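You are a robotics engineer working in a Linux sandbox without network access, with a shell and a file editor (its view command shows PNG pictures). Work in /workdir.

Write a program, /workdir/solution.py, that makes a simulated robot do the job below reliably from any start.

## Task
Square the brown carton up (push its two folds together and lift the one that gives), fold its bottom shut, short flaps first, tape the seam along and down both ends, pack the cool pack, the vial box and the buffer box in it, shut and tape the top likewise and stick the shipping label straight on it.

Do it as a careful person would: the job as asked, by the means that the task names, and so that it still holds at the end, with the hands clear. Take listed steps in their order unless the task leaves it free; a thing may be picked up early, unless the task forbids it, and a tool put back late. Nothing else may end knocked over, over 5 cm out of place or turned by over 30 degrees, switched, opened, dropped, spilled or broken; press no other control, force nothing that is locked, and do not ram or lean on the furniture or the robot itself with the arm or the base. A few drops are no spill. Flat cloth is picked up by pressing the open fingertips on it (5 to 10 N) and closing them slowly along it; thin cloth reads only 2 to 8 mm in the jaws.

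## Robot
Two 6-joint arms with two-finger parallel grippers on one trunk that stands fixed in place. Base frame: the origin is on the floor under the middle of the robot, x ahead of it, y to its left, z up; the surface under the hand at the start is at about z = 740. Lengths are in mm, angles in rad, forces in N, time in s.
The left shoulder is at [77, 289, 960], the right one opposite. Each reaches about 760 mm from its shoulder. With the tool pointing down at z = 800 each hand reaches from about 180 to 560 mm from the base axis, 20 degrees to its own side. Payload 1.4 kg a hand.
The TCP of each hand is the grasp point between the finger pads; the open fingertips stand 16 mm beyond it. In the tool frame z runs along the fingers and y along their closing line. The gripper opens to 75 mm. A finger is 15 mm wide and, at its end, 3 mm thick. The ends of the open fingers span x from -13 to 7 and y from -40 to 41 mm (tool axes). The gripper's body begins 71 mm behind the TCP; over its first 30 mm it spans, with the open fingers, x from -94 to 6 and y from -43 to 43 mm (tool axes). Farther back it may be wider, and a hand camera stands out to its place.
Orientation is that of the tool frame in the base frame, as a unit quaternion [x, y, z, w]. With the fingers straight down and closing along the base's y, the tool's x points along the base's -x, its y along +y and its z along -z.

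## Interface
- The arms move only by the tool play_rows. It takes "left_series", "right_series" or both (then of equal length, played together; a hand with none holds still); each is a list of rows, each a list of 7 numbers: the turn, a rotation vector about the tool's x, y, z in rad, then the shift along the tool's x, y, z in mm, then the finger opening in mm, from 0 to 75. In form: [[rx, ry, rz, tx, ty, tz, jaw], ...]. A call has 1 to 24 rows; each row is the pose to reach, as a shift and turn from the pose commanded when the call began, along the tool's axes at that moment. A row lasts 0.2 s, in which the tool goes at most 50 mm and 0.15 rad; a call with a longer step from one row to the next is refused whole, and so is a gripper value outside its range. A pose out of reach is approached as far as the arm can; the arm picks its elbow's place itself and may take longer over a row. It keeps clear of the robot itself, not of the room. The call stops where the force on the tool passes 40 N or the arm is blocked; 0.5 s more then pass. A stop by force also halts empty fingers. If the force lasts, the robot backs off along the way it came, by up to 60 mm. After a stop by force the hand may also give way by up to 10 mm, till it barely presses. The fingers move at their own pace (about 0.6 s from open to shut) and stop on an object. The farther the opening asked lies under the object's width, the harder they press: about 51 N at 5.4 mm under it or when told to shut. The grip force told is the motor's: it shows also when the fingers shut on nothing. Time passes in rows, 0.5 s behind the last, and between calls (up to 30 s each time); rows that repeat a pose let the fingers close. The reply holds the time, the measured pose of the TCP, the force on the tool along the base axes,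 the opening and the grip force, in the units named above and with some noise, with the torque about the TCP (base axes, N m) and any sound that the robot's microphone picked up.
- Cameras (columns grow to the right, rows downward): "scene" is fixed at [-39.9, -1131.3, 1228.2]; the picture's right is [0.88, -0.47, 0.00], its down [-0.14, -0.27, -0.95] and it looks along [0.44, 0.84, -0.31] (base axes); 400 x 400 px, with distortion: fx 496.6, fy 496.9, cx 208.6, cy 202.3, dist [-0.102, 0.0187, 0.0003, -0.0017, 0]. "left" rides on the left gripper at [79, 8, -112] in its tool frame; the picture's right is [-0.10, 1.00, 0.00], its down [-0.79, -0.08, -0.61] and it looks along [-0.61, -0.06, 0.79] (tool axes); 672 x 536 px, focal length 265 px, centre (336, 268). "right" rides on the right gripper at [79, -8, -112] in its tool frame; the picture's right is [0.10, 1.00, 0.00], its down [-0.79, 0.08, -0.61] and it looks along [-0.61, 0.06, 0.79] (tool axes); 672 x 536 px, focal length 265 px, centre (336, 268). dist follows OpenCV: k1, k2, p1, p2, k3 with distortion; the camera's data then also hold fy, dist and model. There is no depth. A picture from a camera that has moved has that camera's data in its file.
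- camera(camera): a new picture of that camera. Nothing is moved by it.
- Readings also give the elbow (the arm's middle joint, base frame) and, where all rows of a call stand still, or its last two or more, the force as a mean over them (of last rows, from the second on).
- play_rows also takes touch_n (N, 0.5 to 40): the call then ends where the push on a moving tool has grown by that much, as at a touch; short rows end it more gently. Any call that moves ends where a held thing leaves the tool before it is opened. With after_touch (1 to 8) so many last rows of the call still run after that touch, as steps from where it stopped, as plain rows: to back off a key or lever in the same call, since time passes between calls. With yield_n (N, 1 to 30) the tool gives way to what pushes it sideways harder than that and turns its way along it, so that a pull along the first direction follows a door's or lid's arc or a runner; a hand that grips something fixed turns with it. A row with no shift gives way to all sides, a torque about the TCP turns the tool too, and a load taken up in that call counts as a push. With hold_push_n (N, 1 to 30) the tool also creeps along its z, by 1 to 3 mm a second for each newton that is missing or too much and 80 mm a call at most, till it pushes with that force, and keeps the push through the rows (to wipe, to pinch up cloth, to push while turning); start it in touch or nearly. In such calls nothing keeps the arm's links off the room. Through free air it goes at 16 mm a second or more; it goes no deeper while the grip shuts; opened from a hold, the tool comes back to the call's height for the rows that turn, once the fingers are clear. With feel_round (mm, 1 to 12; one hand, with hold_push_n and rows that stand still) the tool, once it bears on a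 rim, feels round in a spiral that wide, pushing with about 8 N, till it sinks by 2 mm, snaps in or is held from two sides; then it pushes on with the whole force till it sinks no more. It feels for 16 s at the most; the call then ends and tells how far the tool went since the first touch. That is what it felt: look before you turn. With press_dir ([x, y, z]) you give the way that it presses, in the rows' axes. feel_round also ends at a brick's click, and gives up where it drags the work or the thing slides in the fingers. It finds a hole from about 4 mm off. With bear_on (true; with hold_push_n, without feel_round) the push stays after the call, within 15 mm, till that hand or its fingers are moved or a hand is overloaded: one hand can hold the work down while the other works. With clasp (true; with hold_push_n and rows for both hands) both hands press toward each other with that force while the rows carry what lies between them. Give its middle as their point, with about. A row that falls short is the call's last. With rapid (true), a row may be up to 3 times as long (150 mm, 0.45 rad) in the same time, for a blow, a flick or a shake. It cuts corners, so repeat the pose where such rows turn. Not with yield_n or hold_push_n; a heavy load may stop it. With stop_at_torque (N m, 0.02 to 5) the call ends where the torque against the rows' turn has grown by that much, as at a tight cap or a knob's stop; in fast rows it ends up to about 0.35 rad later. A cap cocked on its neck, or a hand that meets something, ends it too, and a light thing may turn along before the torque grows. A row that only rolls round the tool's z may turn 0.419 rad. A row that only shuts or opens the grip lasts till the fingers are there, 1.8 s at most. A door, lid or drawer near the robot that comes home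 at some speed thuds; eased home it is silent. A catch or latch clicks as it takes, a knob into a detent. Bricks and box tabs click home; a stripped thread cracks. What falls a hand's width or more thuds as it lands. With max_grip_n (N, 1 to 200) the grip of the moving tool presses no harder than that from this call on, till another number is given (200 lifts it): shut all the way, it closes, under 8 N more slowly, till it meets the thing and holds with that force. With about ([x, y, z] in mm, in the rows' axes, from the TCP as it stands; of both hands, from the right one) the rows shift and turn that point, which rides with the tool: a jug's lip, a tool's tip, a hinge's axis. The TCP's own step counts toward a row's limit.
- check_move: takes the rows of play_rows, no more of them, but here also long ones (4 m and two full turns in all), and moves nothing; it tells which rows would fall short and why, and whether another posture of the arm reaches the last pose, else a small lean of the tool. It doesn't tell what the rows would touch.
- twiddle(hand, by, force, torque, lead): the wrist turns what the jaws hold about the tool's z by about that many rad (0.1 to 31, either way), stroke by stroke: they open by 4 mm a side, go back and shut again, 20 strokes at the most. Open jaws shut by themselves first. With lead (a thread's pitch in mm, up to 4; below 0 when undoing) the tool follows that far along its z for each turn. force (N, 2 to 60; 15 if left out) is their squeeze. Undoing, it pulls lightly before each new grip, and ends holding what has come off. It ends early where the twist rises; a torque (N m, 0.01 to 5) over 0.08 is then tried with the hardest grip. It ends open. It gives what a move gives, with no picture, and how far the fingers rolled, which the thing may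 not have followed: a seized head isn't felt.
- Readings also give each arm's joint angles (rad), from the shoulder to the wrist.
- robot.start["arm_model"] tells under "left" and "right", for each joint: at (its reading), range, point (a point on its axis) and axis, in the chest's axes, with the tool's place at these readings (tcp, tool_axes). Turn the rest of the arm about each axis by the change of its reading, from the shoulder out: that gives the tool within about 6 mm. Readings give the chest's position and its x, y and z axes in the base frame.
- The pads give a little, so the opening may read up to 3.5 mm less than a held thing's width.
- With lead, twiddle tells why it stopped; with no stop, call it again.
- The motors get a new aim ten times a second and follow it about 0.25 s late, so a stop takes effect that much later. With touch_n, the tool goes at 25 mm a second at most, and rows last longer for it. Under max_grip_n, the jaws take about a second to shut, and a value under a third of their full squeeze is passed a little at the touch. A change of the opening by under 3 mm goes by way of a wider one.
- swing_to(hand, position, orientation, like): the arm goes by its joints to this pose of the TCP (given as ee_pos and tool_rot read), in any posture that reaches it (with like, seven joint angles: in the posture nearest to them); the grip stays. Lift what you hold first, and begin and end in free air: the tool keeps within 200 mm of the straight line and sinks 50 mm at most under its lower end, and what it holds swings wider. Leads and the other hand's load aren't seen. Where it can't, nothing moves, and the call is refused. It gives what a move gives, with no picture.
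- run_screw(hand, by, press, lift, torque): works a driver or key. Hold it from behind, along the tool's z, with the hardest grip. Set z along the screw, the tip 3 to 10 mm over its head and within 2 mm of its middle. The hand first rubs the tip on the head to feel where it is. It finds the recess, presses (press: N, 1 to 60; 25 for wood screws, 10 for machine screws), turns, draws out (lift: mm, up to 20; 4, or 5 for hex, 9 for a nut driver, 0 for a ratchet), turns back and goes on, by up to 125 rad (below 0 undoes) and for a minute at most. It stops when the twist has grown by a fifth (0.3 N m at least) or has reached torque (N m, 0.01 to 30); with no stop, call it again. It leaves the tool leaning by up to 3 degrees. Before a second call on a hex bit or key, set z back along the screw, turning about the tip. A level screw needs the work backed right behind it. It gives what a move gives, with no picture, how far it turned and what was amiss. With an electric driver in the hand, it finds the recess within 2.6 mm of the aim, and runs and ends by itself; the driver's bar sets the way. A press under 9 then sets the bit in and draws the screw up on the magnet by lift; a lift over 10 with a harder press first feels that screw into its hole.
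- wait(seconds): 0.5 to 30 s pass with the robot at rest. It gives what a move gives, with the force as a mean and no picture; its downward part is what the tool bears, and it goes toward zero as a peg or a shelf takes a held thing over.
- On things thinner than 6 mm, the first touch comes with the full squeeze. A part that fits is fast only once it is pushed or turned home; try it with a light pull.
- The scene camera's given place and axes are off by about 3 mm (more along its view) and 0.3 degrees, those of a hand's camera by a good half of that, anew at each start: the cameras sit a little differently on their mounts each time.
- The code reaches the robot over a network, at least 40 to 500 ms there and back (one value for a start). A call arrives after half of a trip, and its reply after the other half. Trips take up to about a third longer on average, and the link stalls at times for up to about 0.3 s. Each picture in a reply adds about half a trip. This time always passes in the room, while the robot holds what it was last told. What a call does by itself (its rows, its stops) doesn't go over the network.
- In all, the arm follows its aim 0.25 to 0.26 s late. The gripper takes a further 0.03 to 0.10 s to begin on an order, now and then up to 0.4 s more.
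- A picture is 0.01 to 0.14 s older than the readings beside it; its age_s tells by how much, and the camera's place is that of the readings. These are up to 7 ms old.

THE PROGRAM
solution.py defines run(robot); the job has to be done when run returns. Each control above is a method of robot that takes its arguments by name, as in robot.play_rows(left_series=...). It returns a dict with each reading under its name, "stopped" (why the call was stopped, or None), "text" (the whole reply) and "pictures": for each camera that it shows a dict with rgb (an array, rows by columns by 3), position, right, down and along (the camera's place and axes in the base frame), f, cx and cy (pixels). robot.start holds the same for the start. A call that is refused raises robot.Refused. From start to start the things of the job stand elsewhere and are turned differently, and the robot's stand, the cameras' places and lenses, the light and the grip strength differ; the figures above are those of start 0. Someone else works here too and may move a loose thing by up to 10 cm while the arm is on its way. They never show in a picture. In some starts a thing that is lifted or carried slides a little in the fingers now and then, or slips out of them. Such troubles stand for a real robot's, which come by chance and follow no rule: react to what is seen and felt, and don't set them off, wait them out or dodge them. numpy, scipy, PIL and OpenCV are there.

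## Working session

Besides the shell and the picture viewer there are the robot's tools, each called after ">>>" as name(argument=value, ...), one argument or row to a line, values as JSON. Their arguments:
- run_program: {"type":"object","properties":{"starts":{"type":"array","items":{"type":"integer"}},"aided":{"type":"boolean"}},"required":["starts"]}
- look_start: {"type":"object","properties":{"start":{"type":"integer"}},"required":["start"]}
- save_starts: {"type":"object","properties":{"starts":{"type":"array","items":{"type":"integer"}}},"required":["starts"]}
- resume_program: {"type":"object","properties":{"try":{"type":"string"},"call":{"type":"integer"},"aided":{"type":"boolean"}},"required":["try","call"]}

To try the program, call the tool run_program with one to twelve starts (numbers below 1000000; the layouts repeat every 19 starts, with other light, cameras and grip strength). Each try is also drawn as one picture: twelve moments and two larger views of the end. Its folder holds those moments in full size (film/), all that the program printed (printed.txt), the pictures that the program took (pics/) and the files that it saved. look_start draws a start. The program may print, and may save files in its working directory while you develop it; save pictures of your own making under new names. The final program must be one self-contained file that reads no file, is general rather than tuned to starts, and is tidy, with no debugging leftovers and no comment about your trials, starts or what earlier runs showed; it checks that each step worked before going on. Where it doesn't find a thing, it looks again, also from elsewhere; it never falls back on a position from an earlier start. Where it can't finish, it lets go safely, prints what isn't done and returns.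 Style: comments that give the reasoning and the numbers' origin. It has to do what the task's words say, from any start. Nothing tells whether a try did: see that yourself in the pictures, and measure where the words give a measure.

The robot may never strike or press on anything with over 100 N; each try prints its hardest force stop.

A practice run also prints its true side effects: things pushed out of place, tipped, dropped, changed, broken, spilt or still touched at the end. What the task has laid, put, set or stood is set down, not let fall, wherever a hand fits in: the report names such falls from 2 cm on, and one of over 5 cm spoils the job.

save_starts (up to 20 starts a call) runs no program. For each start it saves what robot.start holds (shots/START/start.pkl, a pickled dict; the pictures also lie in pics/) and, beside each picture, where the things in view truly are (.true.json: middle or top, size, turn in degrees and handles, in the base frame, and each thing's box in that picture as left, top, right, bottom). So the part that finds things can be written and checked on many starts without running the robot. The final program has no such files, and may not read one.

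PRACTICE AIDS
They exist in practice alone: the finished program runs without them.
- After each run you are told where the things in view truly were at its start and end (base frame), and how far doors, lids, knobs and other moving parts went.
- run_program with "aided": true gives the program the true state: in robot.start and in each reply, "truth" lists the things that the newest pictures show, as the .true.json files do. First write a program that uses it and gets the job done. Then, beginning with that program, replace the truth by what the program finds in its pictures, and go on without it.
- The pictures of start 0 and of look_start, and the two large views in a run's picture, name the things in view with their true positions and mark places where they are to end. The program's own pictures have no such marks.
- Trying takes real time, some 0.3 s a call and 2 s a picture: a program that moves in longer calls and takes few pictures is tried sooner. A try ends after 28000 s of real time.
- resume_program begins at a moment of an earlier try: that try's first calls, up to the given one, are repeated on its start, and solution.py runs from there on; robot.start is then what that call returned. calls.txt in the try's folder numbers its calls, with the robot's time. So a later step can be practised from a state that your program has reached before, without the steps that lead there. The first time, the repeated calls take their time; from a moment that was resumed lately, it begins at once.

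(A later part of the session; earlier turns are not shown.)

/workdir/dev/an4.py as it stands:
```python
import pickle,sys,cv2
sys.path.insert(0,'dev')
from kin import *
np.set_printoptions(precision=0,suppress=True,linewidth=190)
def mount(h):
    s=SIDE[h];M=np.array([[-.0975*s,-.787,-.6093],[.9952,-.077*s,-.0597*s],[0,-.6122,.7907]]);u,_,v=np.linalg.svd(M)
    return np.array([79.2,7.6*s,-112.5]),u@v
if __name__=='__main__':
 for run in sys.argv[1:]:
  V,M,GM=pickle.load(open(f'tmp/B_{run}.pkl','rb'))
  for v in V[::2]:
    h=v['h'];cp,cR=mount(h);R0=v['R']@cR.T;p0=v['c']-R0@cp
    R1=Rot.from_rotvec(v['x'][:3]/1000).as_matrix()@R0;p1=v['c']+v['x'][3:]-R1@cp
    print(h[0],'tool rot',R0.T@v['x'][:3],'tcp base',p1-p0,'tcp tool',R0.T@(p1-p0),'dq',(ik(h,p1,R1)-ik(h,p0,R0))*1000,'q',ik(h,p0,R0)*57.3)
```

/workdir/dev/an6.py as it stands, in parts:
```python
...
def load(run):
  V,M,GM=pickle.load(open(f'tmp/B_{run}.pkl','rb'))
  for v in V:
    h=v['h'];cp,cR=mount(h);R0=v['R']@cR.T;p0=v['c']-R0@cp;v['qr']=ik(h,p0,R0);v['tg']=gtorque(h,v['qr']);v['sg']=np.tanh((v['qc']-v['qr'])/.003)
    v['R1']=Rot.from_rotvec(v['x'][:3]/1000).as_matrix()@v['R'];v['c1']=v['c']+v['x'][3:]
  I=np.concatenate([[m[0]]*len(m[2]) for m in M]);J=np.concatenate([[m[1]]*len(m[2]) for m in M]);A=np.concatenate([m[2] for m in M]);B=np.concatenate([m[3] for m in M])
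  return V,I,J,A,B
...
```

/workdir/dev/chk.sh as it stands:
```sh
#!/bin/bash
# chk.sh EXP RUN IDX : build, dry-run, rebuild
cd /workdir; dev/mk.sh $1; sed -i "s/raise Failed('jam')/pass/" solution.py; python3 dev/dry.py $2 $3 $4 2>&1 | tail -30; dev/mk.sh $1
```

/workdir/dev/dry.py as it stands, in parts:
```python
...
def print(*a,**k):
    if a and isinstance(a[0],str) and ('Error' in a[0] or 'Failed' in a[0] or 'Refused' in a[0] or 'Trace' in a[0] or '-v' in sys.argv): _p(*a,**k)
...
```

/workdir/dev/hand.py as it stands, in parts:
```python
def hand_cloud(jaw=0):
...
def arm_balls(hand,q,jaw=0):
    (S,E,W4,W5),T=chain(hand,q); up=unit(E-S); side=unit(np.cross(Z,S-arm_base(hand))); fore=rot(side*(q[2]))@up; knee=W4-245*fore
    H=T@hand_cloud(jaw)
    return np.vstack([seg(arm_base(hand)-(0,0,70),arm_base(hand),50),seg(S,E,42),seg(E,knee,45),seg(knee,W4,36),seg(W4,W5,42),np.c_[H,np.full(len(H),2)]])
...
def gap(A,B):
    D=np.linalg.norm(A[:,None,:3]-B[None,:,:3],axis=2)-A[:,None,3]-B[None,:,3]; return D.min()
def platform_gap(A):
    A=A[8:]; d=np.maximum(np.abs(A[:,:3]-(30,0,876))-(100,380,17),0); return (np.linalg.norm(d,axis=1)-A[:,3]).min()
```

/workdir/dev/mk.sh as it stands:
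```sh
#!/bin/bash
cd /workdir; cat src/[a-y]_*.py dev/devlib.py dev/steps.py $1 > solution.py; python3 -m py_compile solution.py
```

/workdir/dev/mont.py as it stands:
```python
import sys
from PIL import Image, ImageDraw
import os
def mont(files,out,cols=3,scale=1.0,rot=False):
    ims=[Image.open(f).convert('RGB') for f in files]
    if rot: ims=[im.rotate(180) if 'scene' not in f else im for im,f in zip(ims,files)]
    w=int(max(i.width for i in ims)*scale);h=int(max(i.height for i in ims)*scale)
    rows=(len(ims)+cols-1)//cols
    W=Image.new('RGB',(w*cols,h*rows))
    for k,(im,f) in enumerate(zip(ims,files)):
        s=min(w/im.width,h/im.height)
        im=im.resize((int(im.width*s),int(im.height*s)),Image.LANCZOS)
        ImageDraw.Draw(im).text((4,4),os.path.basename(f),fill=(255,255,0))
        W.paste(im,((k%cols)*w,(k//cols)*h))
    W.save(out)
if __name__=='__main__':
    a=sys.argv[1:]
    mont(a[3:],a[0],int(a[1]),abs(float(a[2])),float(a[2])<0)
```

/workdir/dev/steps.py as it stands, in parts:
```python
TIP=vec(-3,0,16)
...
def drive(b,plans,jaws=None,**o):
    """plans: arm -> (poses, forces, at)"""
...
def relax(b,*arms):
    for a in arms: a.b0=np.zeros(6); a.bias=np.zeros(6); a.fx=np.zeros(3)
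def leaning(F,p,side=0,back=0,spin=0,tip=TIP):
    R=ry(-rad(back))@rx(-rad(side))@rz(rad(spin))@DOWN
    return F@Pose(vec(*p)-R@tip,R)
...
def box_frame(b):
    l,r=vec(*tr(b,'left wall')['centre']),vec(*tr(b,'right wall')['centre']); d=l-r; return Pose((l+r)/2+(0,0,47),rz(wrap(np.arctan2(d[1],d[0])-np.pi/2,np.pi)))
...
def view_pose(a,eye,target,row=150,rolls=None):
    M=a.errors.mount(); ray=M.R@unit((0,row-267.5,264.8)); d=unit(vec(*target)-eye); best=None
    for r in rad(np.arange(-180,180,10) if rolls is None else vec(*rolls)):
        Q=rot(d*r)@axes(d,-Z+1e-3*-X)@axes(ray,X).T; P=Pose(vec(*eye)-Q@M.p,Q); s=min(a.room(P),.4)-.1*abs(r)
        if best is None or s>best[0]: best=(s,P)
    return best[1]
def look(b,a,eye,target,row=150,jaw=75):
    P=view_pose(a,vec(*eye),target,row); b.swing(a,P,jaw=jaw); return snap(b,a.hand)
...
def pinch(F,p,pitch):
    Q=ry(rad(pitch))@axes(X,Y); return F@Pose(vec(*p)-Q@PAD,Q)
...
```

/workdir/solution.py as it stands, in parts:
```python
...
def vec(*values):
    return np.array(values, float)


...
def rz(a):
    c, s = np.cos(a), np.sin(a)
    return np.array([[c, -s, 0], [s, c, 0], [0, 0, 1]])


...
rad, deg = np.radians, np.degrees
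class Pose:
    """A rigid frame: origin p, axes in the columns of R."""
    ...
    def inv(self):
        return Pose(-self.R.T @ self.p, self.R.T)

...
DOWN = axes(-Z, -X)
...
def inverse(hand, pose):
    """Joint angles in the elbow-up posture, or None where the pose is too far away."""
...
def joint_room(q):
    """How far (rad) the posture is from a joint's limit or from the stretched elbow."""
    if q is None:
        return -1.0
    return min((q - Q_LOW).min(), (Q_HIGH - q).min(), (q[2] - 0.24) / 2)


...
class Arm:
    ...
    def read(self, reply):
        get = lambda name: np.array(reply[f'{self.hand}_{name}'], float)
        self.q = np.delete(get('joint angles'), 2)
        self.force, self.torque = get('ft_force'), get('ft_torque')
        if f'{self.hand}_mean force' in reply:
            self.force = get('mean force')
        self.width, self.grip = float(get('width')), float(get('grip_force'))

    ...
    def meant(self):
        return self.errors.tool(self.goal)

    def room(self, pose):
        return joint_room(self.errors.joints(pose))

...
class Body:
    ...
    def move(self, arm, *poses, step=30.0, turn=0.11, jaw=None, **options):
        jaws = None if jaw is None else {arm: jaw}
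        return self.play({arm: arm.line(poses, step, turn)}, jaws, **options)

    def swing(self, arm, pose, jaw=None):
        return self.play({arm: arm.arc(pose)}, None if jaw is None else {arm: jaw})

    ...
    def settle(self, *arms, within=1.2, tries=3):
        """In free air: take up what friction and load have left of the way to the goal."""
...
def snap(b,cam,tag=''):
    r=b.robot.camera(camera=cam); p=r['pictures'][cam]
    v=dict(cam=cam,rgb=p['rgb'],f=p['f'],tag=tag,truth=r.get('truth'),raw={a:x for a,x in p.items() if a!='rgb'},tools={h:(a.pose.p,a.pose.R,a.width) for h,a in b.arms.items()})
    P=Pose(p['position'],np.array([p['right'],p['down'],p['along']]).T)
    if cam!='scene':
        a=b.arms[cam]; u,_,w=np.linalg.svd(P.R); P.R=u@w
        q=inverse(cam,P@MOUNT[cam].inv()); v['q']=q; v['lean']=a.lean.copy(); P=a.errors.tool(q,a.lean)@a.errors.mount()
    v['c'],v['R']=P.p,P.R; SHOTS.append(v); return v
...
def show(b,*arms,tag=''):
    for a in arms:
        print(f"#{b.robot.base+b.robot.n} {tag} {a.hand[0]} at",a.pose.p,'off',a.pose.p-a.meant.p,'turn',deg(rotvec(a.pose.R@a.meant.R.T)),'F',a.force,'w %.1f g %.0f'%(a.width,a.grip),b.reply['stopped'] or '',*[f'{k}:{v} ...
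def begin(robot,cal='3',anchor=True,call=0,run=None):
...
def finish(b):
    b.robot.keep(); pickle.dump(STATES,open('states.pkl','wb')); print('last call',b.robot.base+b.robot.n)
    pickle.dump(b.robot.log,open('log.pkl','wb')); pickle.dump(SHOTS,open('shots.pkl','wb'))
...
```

View /workdir/tmp/m.png

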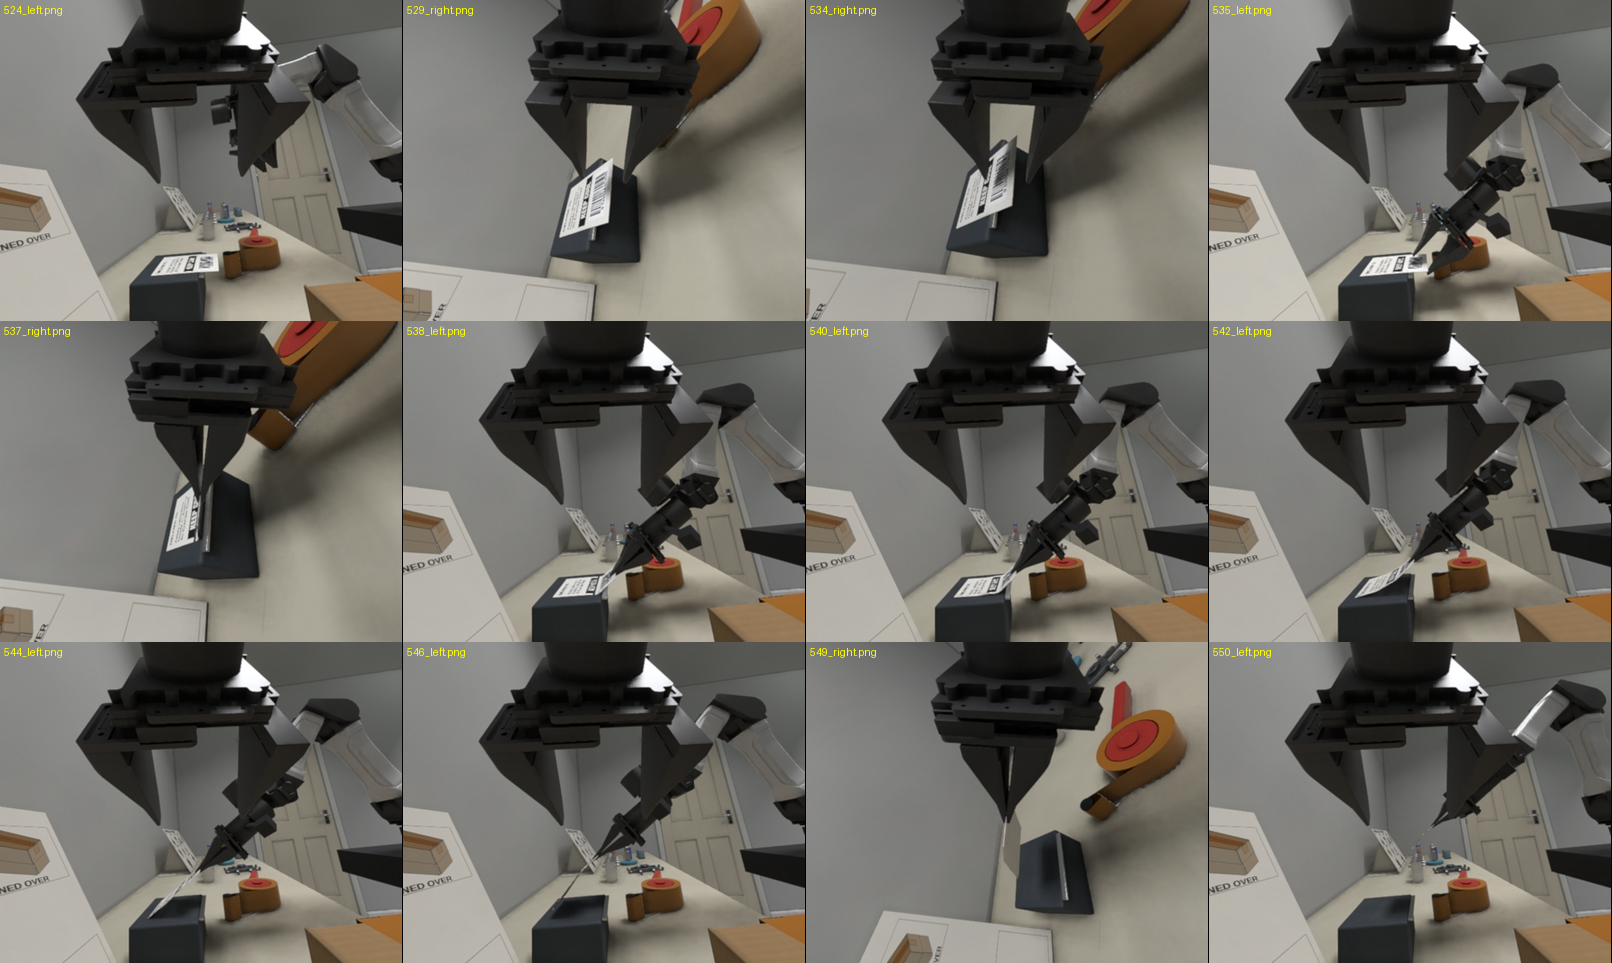

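```bash
cd /workdir; cat >> dev/steps.py <<'E'
def label_truth(b,B):
    snap(b,'scene'); t=b.robot.truth['shipping label']; print('  label',B.inv()@t['centre'],t['yaw'],t['tilt'],t['foot_top_z'],'box',box_frame(b).p,b.reply.get('heard',''))
def dab(B,x,y,off=0,lean=20): return leaning(B,(x,y,off),lean,0)
def lay(b,B,x=-35):
    L,R=b.left,b.right; F=B@Pose((x,0,0),rz(np.pi/2))
    def at(t,up=0): return pinch(F,vec(57-101*np.cos(rad(t)),0,101*np.sin(rad(t))+up),np.interp(t,(10,48),(31,35)))
    b.move(R,Pose((*R.meant.p[:2],1010),R.meant.R)); b.swing(R,at(48,70)); b.move(R,at(48,25),step=15); b.settle(R); snap(b,'right'); snap(b,'left'); label_truth(b,B)
    b.move(R,at(48,8),at(48),at(40),at(32),step=8); snap(b,'left'); label_truth(b,B)
    b.move(R,at(24),at(16),at(8),at(3),step=8); snap(b,'left'); snap(b,'right'); label_truth(b,B); show(b,R)
E
cat > dev/e36.py <<'E'
def run(robot):
    b=begin(robot,'7',call=485,run='066_start7');L,R=b.left,b.right
    try:
        B=box_frame(b)+(-3,0,7)
        b.swing(L,Pose((400,300,1000),DOWN)); look(b,L,(480,300,950),(345,20,860),row=130)
        lay(b,B); print('call',b.robot.base+b.robot.n)
        x=-35
        b.swing(L,dab(B,x,60,70),jaw=0); b.move(L,dab(B,x,45,20),step=20); b.settle(L); L.b0=L.bias.copy()
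        seq=[(45,o,f) for o,f in ((10,0),(3,0),(0,2),(0,5),(0,5))]+[(y,0,5) for y in np.linspace(40,0,6)]+[(0,0,6)]*2
        drive(b,{L:([dab(B,x,y,o) for y,o,f in seq],[(0,0,-f) for y,o,f in seq],TIP)}); show(b,L); snap(b,'right'); label_truth(b,B)
        P=R.meant; b.move(R,P+(0,0,4),P+(0,0,4),jaw=10); snap(b,'right'); label_truth(b,B)
        b.move(R,P+(0,-10,5),P+(0,-25,6),step=4); show(b,R); snap(b,'right'); label_truth(b,B)
        b.move(R,P+(0,-70,40),step=15); snap(b,'right'); label_truth(b,B)
        drive(b,{L:([dab(B,x,0,o) for o in (0,5,20,50)],[(0,0,-f) for f in (2,0,0,0)],TIP)}); relax(b,L); snap(b,'right'); snap(b,'left'); label_truth(b,B)
    except Exception as e: print(repr(e))
    finish(b)
E
dev/chk.sh dev/e36.py 066_start7 28;  python3 - <<'E'
exec(open('/workdir/solution.py').read()); exec(open('/workdir/dev/hand.py').read())
import pickle
log=pickle.load(open('/workdir/runs/065_start7/log.pkl','rb'))
L=Arm('left',log[0]); P=view_pose(L,vec(480,300,950),(345,20,860),130); print(P.p,L.room(P),(P@hand_cloud(75)).min(0))
B=Pose((375,28,846)); F=B@Pose((-35,0,0),rz(np.pi/2))
for t,up in ((48,70),(48,0),(3,0)):
    Q=pinch(F,vec(57-101*np.cos(rad(t)),0,101*np.sin(rad(t))+up),np.interp(t,(10,48),(31,35))); q=inverse('right',Q); print(joint_room(q),platform_gap(arm_balls('right',q)),[gap(arm_balls('left',inverse('left',p),j),arm_balls('right',q,0)) for p,j in ((P,75),(dab(B,-35,45),0),(dab(B,-35,0),0))])
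E
```

```text
Failed('the left arm does not reach [373. 217. 920.]')
dry ok, t=5
[375.1 215.9 919.7] -0.16228818869733552 [303.5 187.4 871.1]
0.7237695061398484 53.65099592857541 [np.float64(171.96558964108652), np.float64(50.29907018696645), np.float64(26.590519189257897)]
0.7237695061398484 52.89436376177514 [np.float64(169.7189586563937), np.float64(38.39465577337146), np.float64(1.9176380042631243)]
0.6146317399378125 51.22121807449571 [np.float64(222.51327917330502), np.float64(80.4879303671565), np.float64(35.489250539752334)]
```

```bash
cd /workdir; sed -i 's/(480,300,950)/(300,340,980)/; s/np.linspace(40,0,6)\]+\[(0,0,6)\]/np.linspace(40,5,6)]+[(5,0,6)]/; s/dab(B,x,0,o)/dab(B,x,5,o)/' dev/e36.py; sed -i 's/def dab(B,x,y,off=0,lean=20)/def dab(B,x,y,off=0,lean=32)/' dev/steps.py; dev/chk.sh dev/e36.py 066_start7 28
```

```text
dry ok, t=45
```

>>> resume_program(
  try="066_start7",
  call=485,
  aided=true,
)

```text
start 7: the program ran to its end; ended at 997 s after 38 calls; force stops 0; side effects: none; picture: runs/067_start7/film.png
truly, at the start (base frame, mm): brown carton middle [415.0, 75.0, 742.0], turned -90.0 degrees; cool pack middle [554.0, 380.0, 752.0], turned 157.0 degrees; brown carton inside top [370.0, 75.0, 818.0], turned -90.0 degrees; vial box middle [370.0, 260.0, 760.0], turned -2.0 degrees; buffer box middle [502.0, 255.0, 758.0], turned -47.0 degrees; shipping label middle [600.0, -225.0, 815.0], turned -90.0 degrees; brown carton back bottom flap middle [326.0, -75.0, 751.0], turned to 0.0 degrees (shut 90.0, open 0.0); brown carton left bottom flap middle [330.0, 110.0, 748.0], turned to 0.0 degrees (shut 90.0, open 0.0); brown carton back wall middle [415.0, -75.0, 751.0], turned to 178.0 degrees (shut 90.0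, open 0.0); brown carton front bottom flap middle [326.0, 75.0, 742.0], turned to 0.0 degrees (shut 90.0, open 0.0); brown carton left wall middle [415.0, 110.0, 748.0], turned to 2.0 degrees (shut 90.0, open 0.0); brown carton back top flap middle [504.0, -75.0, 751.0], turned to 0.0 degrees (shut 90.0, open 0.0); brown carton left top flap middle [500.0, 110.0, 748.0], turned to 0.0 degrees (shut 90.0, open 0.0); brown carton front top flap middle [504.0, 75.0, 742.0], turned to 0.0 degrees (shut 90.0, open 0.0); red tape gun middle [439.0, -351.0, 769.0], turned 10.0 degrees; label feeder middle [626.0, -225.0, 777.0], turned -90.0 degrees
truly, at the end (base frame, mm): brown carton middle [454.0, 29.0, 792.0], turned -88.0 degrees; cool pack middle [344.0, 27.0, 759.0], turned -87.0 degrees; shipping label middle [342.0, 24.0, 846.0], turned 1.0 degrees; brown carton back top flap middle [339.0, 23.0, 843.0], turned to 90.1 degrees (shut 90.0, open 0.0); brown carton right top flap middle [380.0, -49.0, 839.0], turned to 89.8 degrees (shut 90.0, open 0.0); brown carton left top flap middle [375.0, 99.0, 839.0], turned to 89.8 degrees (shut 90.0, open 0.0); brown carton front top flap middle [416.0, 28.0, 843.0], turned to 90.1 degrees (shut 90.0, open 0.0); brown carton right wall middle [382.0, -87.0, 792.0], turned to 89.2 degrees (shut 90.0, open 0.0); brown carton back wall middle [301.0, 21.0, 792.0], turned to 90.8 degrees (shut 90.0, open 0.0); brown carton left wall middle [373.0, 137.0, 792.0], turned to 89.2 degrees (shut 90.0, open 0.0); label feeder middle [626.0, -225.0, 777.0], turned -90.0 degrees; red tape gun middle [423.0, -434.0, 769.0], turned 70.0 degrees; leaflet middle [759.0, 70.0, 873.0], turned -90.0 degrees
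truly, parts that move: brown carton back bottom flap turns from 90 (shut) to 0 (open) degrees: 0 at the start, 0 to 0 on the way, 0 at the end; brown carton left bottom flap turns from 90 (shut) to 0 (open) degrees: 0 at the start, 0 to 0 on the way, 0 at the end; brown carton back wall turns from 90 (shut) to 0 (open) degrees: 178 at the start, 90.8 to 178 on the way, 90.8 at the end; brown carton front bottom flap turns from 90 (shut) to 0 (open) degrees: 0 at the start, 0 to 0 on the way, 0 at the end; brown carton left wall turns from 90 (shut) to 0 (open) degrees: 2 at the start, 2 to 89.2 on the way, 89.2 at the end; brown carton back top flap turns from 90 (shut) to 0 (open) degrees: 0 at the start, 0 to 90.2 on the way, 90.1 at the end; brown carton left top flap turns from 90 (shut) to 0 (open) degrees: 0 at the start, 0 to 90 on the way, 89.8 at the end; brown carton front top flap turns from 90 (shut) to 0 (open) degrees: 0 at the start, 0 to 90.3 on the way, 90.1 at the end
  label [-32.8  19.3  66. ] 1.0 47 [872.0, 952.0] box [377.5  28.  839. ] 
  label [-33.1  10.3  29. ] 1.0 34 [845.0, 906.0] box [377.5  28.  839. ] 
  label [-33.4   2.3   8. ] 1.0 0 [845.0, 864.0] box [377.  28. 839.] 
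#502  r at [337.6 -28.5 866.1] off [-1.1  2.6  6.6] turn [0.8 0.3 0.3] F [ 0.9 -1.3  4. ] w 0.1 g 58 
call 502
#508  l at [339.   51.2 860.4] off [ 3.2 11.2  0.9] turn [2.1 0.5 1.1] F [-3.9  6.5  9.2] w 0.0 g 40 
  label [-32.5   0.3   8. ] 1.0 0 [845.0, 864.0] box [377.  26. 839.] 
  label [-32.6  -1.7   5. ] 1.0 0 [845.0, 858.0] box [377.   25.5 839. ] 
#514  r at [337.  -55.  864.3] off [-1.7  1.1 -1.1] turn [-0.2  0.4  0.2] F [ 2.1  1.8 -2.4] w 10.0 g 0 
  label [-32.6  -2.7   1. ] 1.0 0 [845.0, 849.0] box [377.   25.5 839. ] 
  label [-32.6  -2.7   1. ] 1.0 0 [845.0, 848.0] box [377.   25.5 839. ] 
  label [-32.6  -2.7   0. ] 1.0 0 [845.0, 847.0] box [377.5  25.  839. ] 
last call 523
```

```bash
cd /workdir; python3 dev/mont.py tmp/m.png 4 -0.6 $(ls runs/067_start7/pics/*.png | grep -v scene | tail -12)
```

```text
(no output)
```

View /workdir/tmp/m.png

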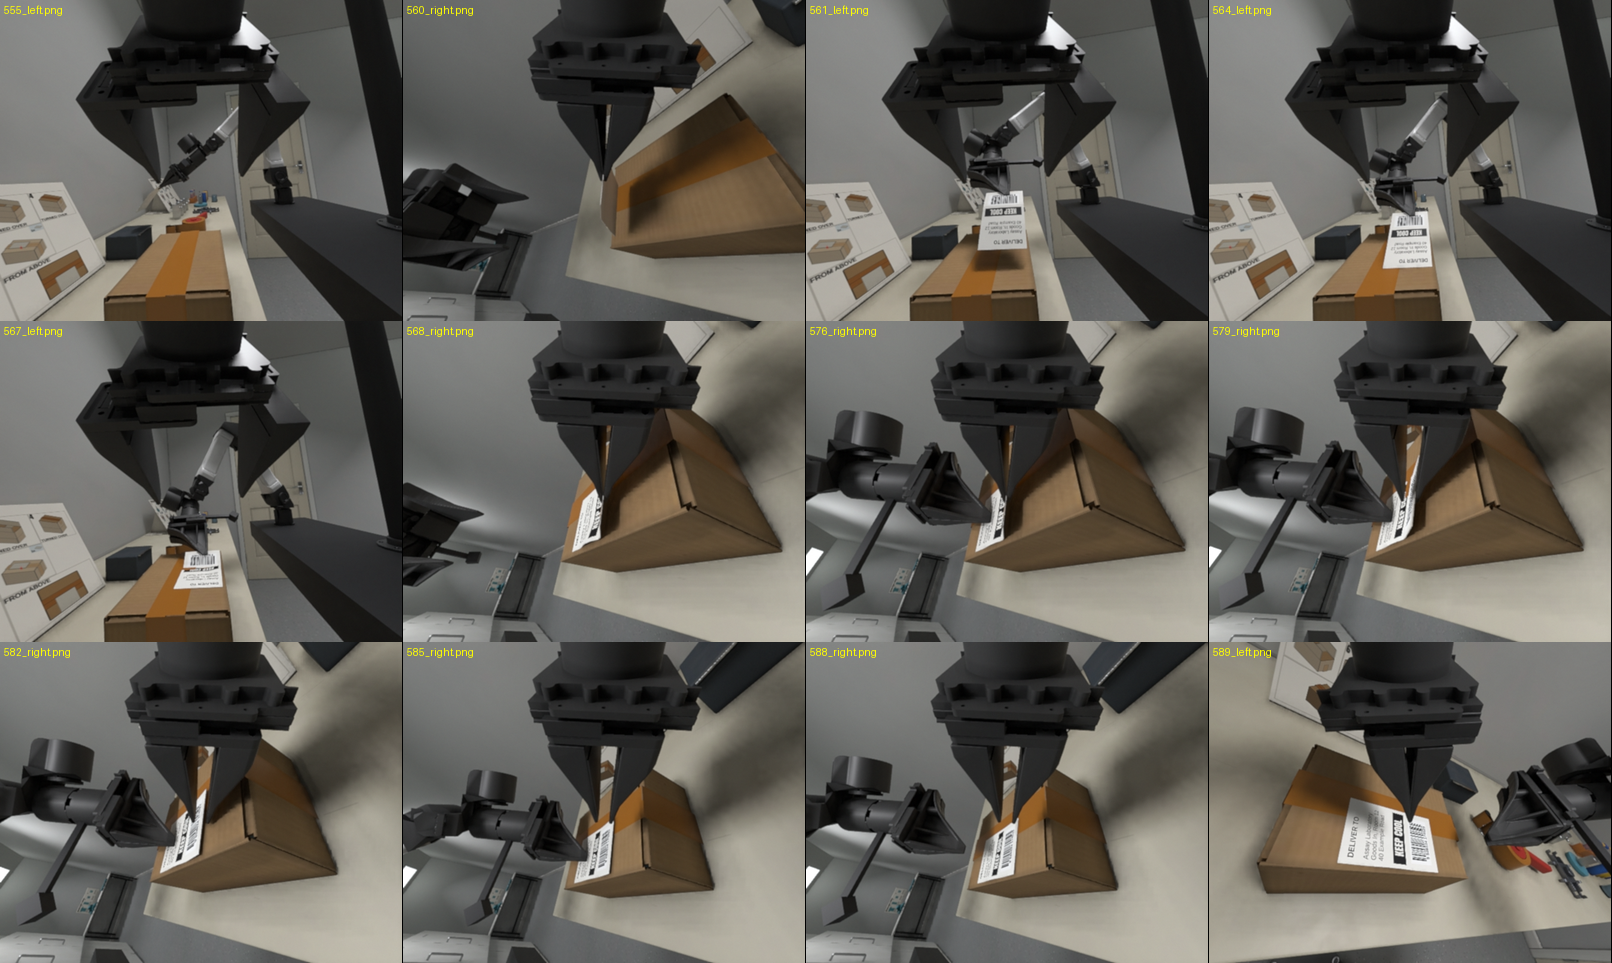

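```bash
cd /workdir; cat dev/exp_cal.py; echo -----; cat dev/an9.py; echo -----; cat dev/lib.py; wc -l dev/an[3-8].py; ls runs/005_start7 runs/005_start7/pics | head -30
```

```text
import sys, time, pickle
sys.path.insert(0,'/workdir/dev')
import numpy as np
from scipy.spatial.transform import Rotation as Rot
from kin import *
CAMP={'left':np.array([79,8,-112.]),'right':np.array([79,-8,-112.])}
def camR(h):
    s=SIDE[h]
    M=np.array([[-.1*s,1,0],[-.79,-.08*s,-.61],[-.61,-.06*s,.79]]).T
    u,_,v=np.linalg.svd(M); return u@v
def poses(h,C,n,seed):
    rng=np.random.default_rng(seed); out=[]
    while len(out)<n:
        c=C+[rng.uniform(-220,130),rng.uniform(-300,300),rng.uniform(200,380)]
        d=C-c; d/=np.linalg.norm(d)
        px=(rng.uniform(270,400),rng.uniform(100,170))
        v=camR(h)@np.array([(px[0]-336)/265,(px[1]-268)/265,1]); v/=np.linalg.norm(v)
        R=Rot.from_rotvec(d*rng.uniform(0,6.28)).as_matrix()@Rot.align_vectors([d],[v])[0].as_matrix()
        p=c-R@CAMP[h]
        if margin(ik(h,p,R))<.12 or p[2]<880 or p[0]>C[0]+130 or p[0]<230 or (p-R@[44,0,166])[0]<230 or (p-R@[44,0,166])[0]>C[0]+130: continue
        out.append((p,R))
    return out
def run(robot):
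    log=[]
    T={t['name']:t for t in robot.start['truth']}
    t=T['brown carton']; a=np.radians(t['yaw']); C=np.array(t['centre'])+75*np.array([np.cos(a),np.sin(a),0])
    def keep(r,**k):
        r=dict(r); r['pictures']={c:{a:b for a,b in p.items() if a!='rgb'} for c,p in r.get('pictures',{}).items()}; r.update(k); log.append(r)
    keep(robot.start,kind='start')
    def go(h,p,R):
        try:
            r=robot.swing_to(hand=h,position=[float(x) for x in p],orientation=[float(x) for x in Rot.from_matrix(R).as_quat()],like=[float(x) for x in np.insert(ik(h,p,R),2,0)])
            keep(r,kind='swing',hand=h,cmd=(p,R)); return True
        except robot.Refused as e: print('refused',e)
    for h,o in (('right','left'),('left','right')):
        go(o,np.array([250,SIDE[o]*480,960.]),DOWN)
        for p,R in poses(h,C,22,1):
            if go(h,p,R): keep(robot.camera(camera=h),kind='pic',hand=h,cmd=(p,R))
    r=robot.play_rows(left_series=[[0,0,0,0,0,0,0]]*4); print(r['text'],list(r),list(r['pictures']))
    keep(robot.camera(camera='left'),kind='shut')
    pickle.dump(log,open('log.pkl','wb'))
-----
from an6 import *
from scipy.ndimage import map_coordinates,gaussian_filter
import an7
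def edges(cy):
    # segments of the top layer with their outward direction
    E=[]
    for s in (1,-1):
        E.append(([415+s*126.5,cy-45,752.5],[415+s*126.5,cy-252,752.5],[s,0,0]))
        E.append(([415+s*122.7,cy-35,752],[415+s*122.7,cy+102,747.3],[s,0,0]))
        E.append(([415+s*55,cy-257,752.5],[415+s*122,cy-257,752.5],[0,-1,0]))
        E.append(([415+s*55,cy+107,747],[415+s*118,cy+107,747],[0,1,0]))
    P=[];N=[]
    for a,b,n in E:
        a,b=np.array(a),np.array(b);k=int(np.linalg.norm(b-a)/8)
        P+=list(np.linspace(a,b,k));N+=[n]*k
    return np.array(P),np.array(N,float)
def pj(c,R,X,f): P=(X-c)@R; return P[:,:2]/np.maximum(P[:,2:],1)*f+[335.5,267.5]
def measure(v,c,R,P,N,rng,GM):
    T=np.cross(N,[0,0,1]);u=pj(c,R,P,v['f']);t=pj(c,R,P+T,v['f'])-u;n=np.c_[t[:,1],-t[:,0]];n/=np.linalg.norm(n,axis=1,keepdims=True)+1e-9
    n*=np.sign(((pj(c,R,P+N,v['f'])-u)*n).sum(1))[:,None]
    ok=(u[:,0]>10)&(u[:,0]<660)&(u[:,1]>10)&(u[:,1]<525)&(((c-P)*N).sum(1)<0)
    ok[ok]&=~GM[v['h']][u[ok,1].astype(int),u[ok,0].astype(int)]
    s=np.arange(-rng,rng+.1,.5);S=u[:,None]+n[:,None]*s[:,None]
    f=map_coordinates(v['F'],[S[...,1],S[...,0]],order=1);g=-np.gradient(f,axis=1);k=g[:,1:-1].argmax(1)+1;i=np.arange(len(k))
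    a,b,d=g[i,k-1],g[i,k],g[i,k+1];o=s[k]+.5*.5*(a-d)/np.minimum(a-2*b+d,-1e-9)
    ok&=b>1.2
    return P[ok],n[ok],(u+n*o[:,None])[ok]
def m2(v,x,mode):
    h=v['h'];q=v['qr'];cp,cR=mount(h)
    d=(x[12:18]+x[18:24]*v['tg']+x[24:30]*v['sg']+x[30:36]*np.tanh(v['tg']/.1))/1000
    p,R=fk(h,q+d)
    R=fk(h,q+d+x[36:42]/1000)[1]
    c=p+R@(cp+x[3:6]);Rc=R@Rot.from_rotvec(x[:3]/1000).as_matrix()@cR
    b=np.array([60,SIDE[h]*300,920]);Q=Rot.from_rotvec(x[6:9]/1000).as_matrix()
    return b+Q@(c-b)+x[9:12],Q@Rc
if __name__=='__main__':
 for run,cy in (('005_start3',-25),('005_start7',75)):
  V,I,J,A,B=load(run);GM=pickle.load(open(f'tmp/B_{run}.pkl','rb'))[2]
  c=np.array([v['c1'] for v in V]);R=np.array([v['R1'] for v in V])
  r,da,db,X=epi(c,R,I,J,A,B,False);ok=(abs(r)<1.2)&(da>120)&(db>120)&(da<4000);I,J,A,B=I[ok],J[ok],A[ok],B[ok]
  for v in V: im=v['img'].astype(float);v['F']=gaussian_filter(100*np.log((im[...,2]+8)/(im[...,0]+8)),.8)
  P,N=edges(cy)
  def edge_sys(c,R,Ms,sc):
    H=np.zeros((6*len(V),)*2);g=np.zeros(6*len(V));rs=[]
    for i,(v,(p,n,u)) in enumerate(zip(V,Ms)):
        f=lambda c,R:((pj(c,R,p,v['f'])-u)*n).sum(1);r=f(c[i],R[i]);rs.append(r)
        D=np.array([f(c[i],Rot.from_rotvec(e/1e4).as_matrix()@R[i])-r for e in np.eye(3)]+[f(c[i]+e*.1,R[i])-r for e in np.eye(3)]).T*10
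        w=1/(1+(r/sc)**2)/2;H[6*i:6*i+6,6*i:6*i+6]=D.T@(D*w[:,None]);g[6*i:6*i+6]=D.T@(w*r)
    return H,g,np.concatenate(rs)
  for rng,sc in ((14,5),(10,3),(6,2),(4,1),(3,1),(3,.7)):
    Ms=[measure(v,c[i],R[i],P,N,rng,GM) for i,v in enumerate(V)]
    H,g,re=edge_sys(c,R,Ms,sc);r,D=epi(c,R,I,J,A,B);w=1/(1+(r/.7)**2)/10
    dx=-np.linalg.solve(H+(D.T@D.multiply(w[:,None])).toarray()+np.eye(len(g))*1e-3,g+D.T@(w*r)).reshape(-1,6)
    c=c+dx[:,3:];R=Rot.from_rotvec(dx[:,:3]/1000).as_matrix()@R
  print(run,'free',len(re),np.median(abs(re)).round(2),np.median(abs(r)).round(3))
  for h in SIDE:
    cp,cR=mount(h);E=[]
    for v,a,b in zip(V,c,R):
        v['c3'],v['R3']=a,b
        if v['h']==h: E.append(a-b@cR.T@cp-fk(h,v['qr'])[0])
    print(h,'true tcp - read: mean',np.mean(E,0),'sd',np.std(E,0))
  pickle.dump(V,open(f'tmp/D_{run}.pkl','wb'))
  z=.01
  for name,pr in list(dict(plain=[3]*3+[1.5]*3+[z]*6+[50]*6+[5]*18+[z]*6,basemove=[3]*3+[1.5]*3+[z]*3+[20]*3+[50]*6+[5]*18+[z]*6,base6=[3]*3+[1.5]*3+[30]*3+[20]*3+[50]*6+[5]*18+[z]*6,tool=[3]*3+[30]*3+[z]*6+[50]*6+[5]*18+[z]*6,turnonly=[3]*3+[1.5]*3+[z]*6+[10]*6+[5]*18+[50]*6,all=[3]*3+[30]*3+[30]*3+[20]*3+[50]*6+[5]*18+[50]*6).items())[2:3]:
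    n=42;x=np.zeros((2,n));pr=np.tile(pr,2)
    for it,sc in enumerate([30,10,3,2,1,1,1,1]):
        cR=[m2(v,x[int(v['h']=='left')],0) for v in V];c=np.array([a[0] for a in cR]);R=np.array([a[1] for a in cR])
        if it in(0,2):
          G=np.zeros((len(V),6,2,n))
          for i,v in enumerate(V):
            a=int(v['h']=='left')
            for k in range(n):
                y=x[a].copy();y[k]+=.01;c2,R2=m2(v,y,0);W=R2@R[i].T;G[i,:,a,k]=np.r_[W[2,1]*1000,W[0,2]*1000,W[1,0]*1000,c2-c[i]]*100
          G=G.reshape(len(V)*6,-1)
        r,D=epi(c,R,I,J,A,B);w=1/(1+(r/sc)**2)/10;He,ge,re=edge_sys(c,R,Ms,sc)
        H=G.T@((D.T@D.multiply(w[:,None])).toarray()+He)@G+np.diag(1/pr**2);g=G.T@(D.T@(w*r)+ge)+x.ravel()/pr**2
        x-=np.linalg.solve(H,g).reshape(2,n)
    print(name,'rms %.3f med %.3f edge %.2f'%(np.sqrt((r**2).mean()),np.median(abs(r)),np.median(abs(re))))
    pickle.dump({'right':x[0,:36],'left':x[1,:36]},open(f'tmp/cal_{run[-1]}.pkl','wb'))
    if 1: print(x.reshape(2,-1,6).transpose(1,0,2).reshape(-1,12))
-----
import glob
exec(''.join(open(f).read() for f in sorted(glob.glob('/workdir/src/[a-y]_*.py')))+open('/workdir/dev/devlib.py').read())
   49 dev/an3.py
   14 dev/an4.py
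   56 dev/an5.py
   47 dev/an6.py
   36 dev/an7.py
   79 dev/an8.py
  281 total
runs/005_start7:
calls.txt
film
film.png
log.pkl
pics
printed.txt
solution.py

runs/005_start7/pics:
000_left.json
000_left.png
000_right.json
000_right.png
000_scene.json
000_scene.png
003_right.json
003_right.png
005_right.json
005_right.png
008_right.json
008_right.png
010_right.json
010_right.png
012_right.json
012_right.png
015_right.json
015_right.png
017_right.json
017_right.png
```

```bash
cd /workdir; cat dev/an6.py; echo ------; cat dev/an7.py; echo -----; cat dev/an8.py
```

```text
import pickle,sys,cv2,time
sys.path.insert(0,'dev')
from kin import *
from an4 import mount
from an5 import gtorque,model
import scipy.sparse as sp
np.set_printoptions(precision=1,suppress=True,linewidth=190)
def load(run):
  V,M,GM=pickle.load(open(f'tmp/B_{run}.pkl','rb'))
  for v in V:
    h=v['h'];cp,cR=mount(h);R0=v['R']@cR.T;p0=v['c']-R0@cp;v['qr']=ik(h,p0,R0);v['tg']=gtorque(h,v['qr']);v['sg']=np.tanh((v['qc']-v['qr'])/.003)
    v['R1']=Rot.from_rotvec(v['x'][:3]/1000).as_matrix()@v['R'];v['c1']=v['c']+v['x'][3:]
  I=np.concatenate([[m[0]]*len(m[2]) for m in M]);J=np.concatenate([[m[1]]*len(m[2]) for m in M]);A=np.concatenate([m[2] for m in M]);B=np.concatenate([m[3] for m in M])
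  return V,I,J,A,B
def epi(c,R,I,J,A,B,jac=True):
    a=np.einsum('nij,nj->ni',R[I],A);b=np.einsum('nij,nj->ni',R[J],B);t=c[J]-c[I]
    ta=np.cross(t,a);bt=np.cross(b,t);k=265/np.sqrt((ta**2).sum(1)+(bt**2).sum(1));n=np.cross(a,b);e=(t*n).sum(1);r=e*k
    # depth check
    if not jac:
        ab=(a*b).sum(1);da=((t*a).sum(1)-ab*(t*b).sum(1))/(1-ab**2+1e-12);db=(ab*(t*a).sum(1)-(t*b).sum(1))/(1-ab**2+1e-12)
        return r,da,db,c[I]+a*da[:,None]
    dt=n-t*(e/(t*t).sum(1))[:,None]
    D=np.c_[np.cross(a,bt)/1000,-dt,np.cross(b,ta)/1000,dt]*k[:,None]
    col=np.c_[I[:,None]*6+np.arange(6),J[:,None]*6+np.arange(6)]
    return r,sp.csr_matrix((D.ravel(),col.ravel(),np.arange(0,D.size+1,12)),shape=(len(r),6*len(c)))
if __name__=='__main__':
 for run in sys.argv[1:]:
  V,I,J,A,B=load(run)
  c=np.array([v['c1'] for v in V]);R=np.array([v['R1'] for v in V])
  r,da,db,X=epi(c,R,I,J,A,B,False);ok=(abs(r)<1.2)&(da>120)&(db>120)&(da<4000);I,J,A,B=I[ok],J[ok],A[ok],B[ok]
  print(run,ok.sum(),'free rms',np.sqrt((r[ok]**2).mean()).round(3),np.median(abs(r[ok])).round(3))
  for terms,base in ((['off'],0),(['off'],1),(['off','sag'],0),(['off','sag','lash'],0),(['off','sag','lashg'],0),(['off','sag','lin'],0),(['off','sag','sin','cos'],0),(['off','sag','lash','lashg'],0),(['off','sag','lash','lashg'],1),(['off','sag','lash','lashg','sin','cos'],1)):
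    n=12+6*len(terms);x=np.zeros((2,n));pr=np.tile(np.r_[[3]*3,[1.5]*3,[20 if base else .01]*3,[10 if base else .01]*3,[50]*6,[20]*(n-18)],2)
    for it,sc in enumerate([30,10,3,2,1,1,1,1]):
        cR=[model(v,x[int(v['h']=='left')],terms) for v in V];c=np.array([a[0] for a in cR]);R=np.array([a[1] for a in cR])
        if it in(0,2):
          G=np.zeros((len(V),6,2,n))
          for i,v in enumerate(V):
            a=int(v['h']=='left')
            for k in range(n):
                y=x[a].copy();y[k]+=.01;c2,R2=model(v,y,terms);W=R2@R[i].T;G[i,:,a,k]=np.r_[W[2,1]*1000,W[0,2]*1000,W[1,0]*1000,c2-c[i]]*100
          G=G.reshape(len(V)*6,-1)
        r,D=epi(c,R,I,J,A,B);w=1/(1+(r/sc)**2)/10
        H=G.T@(D.T@D.multiply(w[:,None])).toarray()@G+np.diag(1/pr**2);g=G.T@(D.T@(w*r))+x.ravel()/pr**2
        x-=np.linalg.solve(H,g).reshape(2,n)
    print(terms,base,'rms %.3f med %.3f'%(np.sqrt((r**2).mean()),np.median(abs(r))))
    if (terms==['off','sag','lash','lashg'] and not base) or terms==['off'] and not base: print(x.reshape(2,-1,6).transpose(1,0,2).reshape(-1,12))
------
from an6 import *
def fit(run,terms,base,prior):
    V,I,J,A,B=load(run)
    c=np.array([v['c1'] for v in V]);R=np.array([v['R1'] for v in V])
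    r,da,db,X=epi(c,R,I,J,A,B,False);ok=(abs(r)<1.2)&(da>120)&(db>120)&(da<4000);I,J,A,B=I[ok],J[ok],A[ok],B[ok]
    n=12+6*len(terms);x=np.zeros((2,n));pr=np.tile(np.r_[[3]*3,[1.5]*3,[20 if base else .01]*3,[10 if base else .01]*3,[50]*6,prior],2)
    for it,sc in enumerate([30,10,3,2,1,1,1,1]):
        cR=[model(v,x[int(v['h']=='left')],terms) for v in V];c=np.array([a[0] for a in cR]);R=np.array([a[1] for a in cR])
        if it in(0,2):
          G=np.zeros((len(V),6,2,n))
          for i,v in enumerate(V):
            a=int(v['h']=='left')
            for k in range(n):
                y=x[a].copy();y[k]+=.01;c2,R2=model(v,y,terms);W=R2@R[i].T;G[i,:,a,k]=np.r_[W[2,1]*1000,W[0,2]*1000,W[1,0]*1000,c2-c[i]]*100
          G=G.reshape(len(V)*6,-1)
        r,D=epi(c,R,I,J,A,B);w=1/(1+(r/sc)**2)/10
        H=G.T@(D.T@D.multiply(w[:,None])).toarray()@G+np.diag(1/pr**2);g=G.T@(D.T@(w*r))+x.ravel()/pr**2
        x-=np.linalg.solve(H,g).reshape(2,n)
    for v,a,b in zip(V,c,R): v['c2']=a;v['R2']=b
    return V,x
def ortho(v,x0,x1,y0,y1,z,s=2):
    xs=np.arange(x1,x0,-1/s);ys=np.arange(y1,y0,-1/s);X,Y=np.meshgrid(xs,ys,indexing='ij')
    P=(np.dstack([X,Y,np.full_like(X,z)])-v['c2'])@v['R2'];uv=P[...,:2]/np.maximum(P[...,2:],1)*v['f']+[335.5,267.5]
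    return cv2.remap(v['img'],uv.astype(np.float32),None,cv2.INTER_LINEAR)
if __name__=='__main__':
  out=[]
  for run,cy in (('005_start3',-25),('005_start7',75)):
    V,x=fit(run,['off','sag','lash','lashg'],0,[5]*18);pickle.dump(V,open(f'tmp/C_{run}.pkl','wb'))
    row=[]
    for h in SIDE:
        o=np.median([ortho(v,265,565,cy-290,cy+140,752) for v in V if v['h']==h],0).astype(np.uint8)
        for xx in (415-127,415-50.5,415+50.5,415+127): cv2.line(o,(0,int((565-xx)*2)),(860,int((565-xx)*2)),(0,255,0),1)
        for yy in (cy+110,cy-40,cy-260): cv2.line(o,(int((cy+140-yy)*2),0),(int((cy+140-yy)*2),600),(0,255,0),1)
        row.append(o)
    out.append(np.hstack(row))
  cv2.imwrite('tmp/m.png',np.vstack(out))
-----
from an6 import *
from scipy.ndimage import map_coordinates,gaussian_filter
import an7
def edges(cy):
    # segments of the top layer with their outward direction
    E=[]
    for s in (1,-1):
        E.append(([415+s*126.5,cy-45,752.5],[415+s*126.5,cy-252,752.5],[s,0,0]))
        E.append(([415+s*122.7,cy-35,752],[415+s*122.7,cy+102,747.3],[s,0,0]))
        E.append(([415+s*55,cy-257,752.5],[415+s*122,cy-257,752.5],[0,-1,0]))
        E.append(([415+s*55,cy+107,747],[415+s*118,cy+107,747],[0,1,0]))
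    P=[];N=[]
    for a,b,n in E:
        a,b=np.array(a),np.array(b);k=int(np.linalg.norm(b-a)/8)
        P+=list(np.linspace(a,b,k));N+=[n]*k
    return np.array(P),np.array(N,float)
def pj(c,R,X,f): P=(X-c)@R; return P[:,:2]/np.maximum(P[:,2:],1)*f+[335.5,267.5]
def measure(v,c,R,P,N,rng,GM):
    T=np.cross(N,[0,0,1]);u=pj(c,R,P,v['f']);t=pj(c,R,P+T,v['f'])-u;n=np.c_[t[:,1],-t[:,0]];n/=np.linalg.norm(n,axis=1,keepdims=True)+1e-9
    n*=np.sign(((pj(c,R,P+N,v['f'])-u)*n).sum(1))[:,None]
    ok=(u[:,0]>10)&(u[:,0]<660)&(u[:,1]>10)&(u[:,1]<525)&(((c-P)*N).sum(1)<0)
    ok[ok]&=~GM[v['h']][u[ok,1].astype(int),u[ok,0].astype(int)]
    s=np.arange(-rng,rng+.1,.5);S=u[:,None]+n[:,None]*s[:,None]
    f=map_coordinates(v['F'],[S[...,1],S[...,0]],order=1);g=-np.gradient(f,axis=1);k=g[:,1:-1].argmax(1)+1;i=np.arange(len(k))
    a,b,d=g[i,k-1],g[i,k],g[i,k+1];o=s[k]+.5*.5*(a-d)/np.minimum(a-2*b+d,-1e-9)
    ok&=b>1.2
    return P[ok],n[ok],(u+n*o[:,None])[ok]
def m2(v,x,mode):
    h=v['h'];q=v['qr'];cp,cR=mount(h)
    d=(x[12:18]+x[18:24]*v['tg']+x[24:30]*v['sg']+x[30:36]*np.tanh(v['tg']/.1))/1000
    p,R=fk(h,q+d)
    R=fk(h,q+d+x[36:42]/1000)[1]
    c=p+R@(cp+x[3:6]);Rc=R@Rot.from_rotvec(x[:3]/1000).as_matrix()@cR
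    b=np.array([60,SIDE[h]*300,920]);Q=Rot.from_rotvec(x[6:9]/1000).as_matrix()
    return b+Q@(c-b)+x[9:12],Q@Rc
if __name__=='__main__':
 for run,cy in (('005_start3',-25),('005_start7',75)):
  V,I,J,A,B=load(run);GM=pickle.load(open(f'tmp/B_{run}.pkl','rb'))[2]
  c=np.array([v['c1'] for v in V]);R=np.array([v['R1'] for v in V])
  r,da,db,X=epi(c,R,I,J,A,B,False);ok=(abs(r)<1.2)&(da>120)&(db>120)&(da<4000);I,J,A,B=I[ok],J[ok],A[ok],B[ok]
  for v in V: im=v['img'].astype(float);v['F']=gaussian_filter(100*np.log((im[...,2]+8)/(im[...,0]+8)),.8)
  P,N=edges(cy)
  def edge_sys(c,R,Ms,sc):
    H=np.zeros((6*len(V),)*2);g=np.zeros(6*len(V));rs=[]
    for i,(v,(p,n,u)) in enumerate(zip(V,Ms)):
        f=lambda c,R:((pj(c,R,p,v['f'])-u)*n).sum(1);r=f(c[i],R[i]);rs.append(r)
        D=np.array([f(c[i],Rot.from_rotvec(e/1e4).as_matrix()@R[i])-r for e in np.eye(3)]+[f(c[i]+e*.1,R[i])-r for e in np.eye(3)]).T*10
        w=1/(1+(r/sc)**2)/2;H[6*i:6*i+6,6*i:6*i+6]=D.T@(D*w[:,None]);g[6*i:6*i+6]=D.T@(w*r)
    return H,g,np.concatenate(rs)
  for rng,sc in ((14,5),(10,3),(6,2),(4,1),(3,1),(3,.7)):
    Ms=[measure(v,c[i],R[i],P,N,rng,GM) for i,v in enumerate(V)]
    H,g,re=edge_sys(c,R,Ms,sc);r,D=epi(c,R,I,J,A,B);w=1/(1+(r/.7)**2)/10
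    dx=-np.linalg.solve(H+(D.T@D.multiply(w[:,None])).toarray()+np.eye(len(g))*1e-3,g+D.T@(w*r)).reshape(-1,6)
    c=c+dx[:,3:];R=Rot.from_rotvec(dx[:,:3]/1000).as_matrix()@R
  print(run,'free',len(re),np.median(abs(re)).round(2),np.median(abs(r)).round(3))
  for h in SIDE:
    cp,cR=mount(h);E=[]
    for v,a,b in zip(V,c,R):
        v['c3'],v['R3']=a,b
        if v['h']==h: E.append(a-b@cR.T@cp-fk(h,v['qr'])[0])
    print(h,'true tcp - read: mean',np.mean(E,0),'sd',np.std(E,0))
  pickle.dump(V,open(f'tmp/D_{run}.pkl','wb'))
  z=.01
  for name,pr in dict(plain=[3]*3+[1.5]*3+[z]*6+[50]*6+[5]*18+[z]*6,basemove=[3]*3+[1.5]*3+[z]*3+[20]*3+[50]*6+[5]*18+[z]*6,base6=[3]*3+[1.5]*3+[30]*3+[20]*3+[50]*6+[5]*18+[z]*6,tool=[3]*3+[30]*3+[z]*6+[50]*6+[5]*18+[z]*6,turnonly=[3]*3+[1.5]*3+[z]*6+[10]*6+[5]*18+[50]*6,all=[3]*3+[30]*3+[30]*3+[20]*3+[50]*6+[5]*18+[50]*6).items():
    n=42;x=np.zeros((2,n));pr=np.tile(pr,2)
    for it,sc in enumerate([30,10,3,2,1,1,1,1]):
        cR=[m2(v,x[int(v['h']=='left')],0) for v in V];c=np.array([a[0] for a in cR]);R=np.array([a[1] for a in cR])
        if it in(0,2):
          G=np.zeros((len(V),6,2,n))
          for i,v in enumerate(V):
            a=int(v['h']=='left')
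            for k in range(n):
                y=x[a].copy();y[k]+=.01;c2,R2=m2(v,y,0);W=R2@R[i].T;G[i,:,a,k]=np.r_[W[2,1]*1000,W[0,2]*1000,W[1,0]*1000,c2-c[i]]*100
          G=G.reshape(len(V)*6,-1)
        r,D=epi(c,R,I,J,A,B);w=1/(1+(r/sc)**2)/10;He,ge,re=edge_sys(c,R,Ms,sc)
        H=G.T@((D.T@D.multiply(w[:,None])).toarray()+He)@G+np.diag(1/pr**2);g=G.T@(D.T@(w*r)+ge)+x.ravel()/pr**2
        x-=np.linalg.solve(H,g).reshape(2,n)
    print(name,'rms %.3f med %.3f edge %.2f'%(np.sqrt((r**2).mean()),np.median(abs(r)),np.median(abs(re))))
    if name in('basemove','all'): print(x.reshape(2,-1,6).transpose(1,0,2).reshape(-1,12))
```

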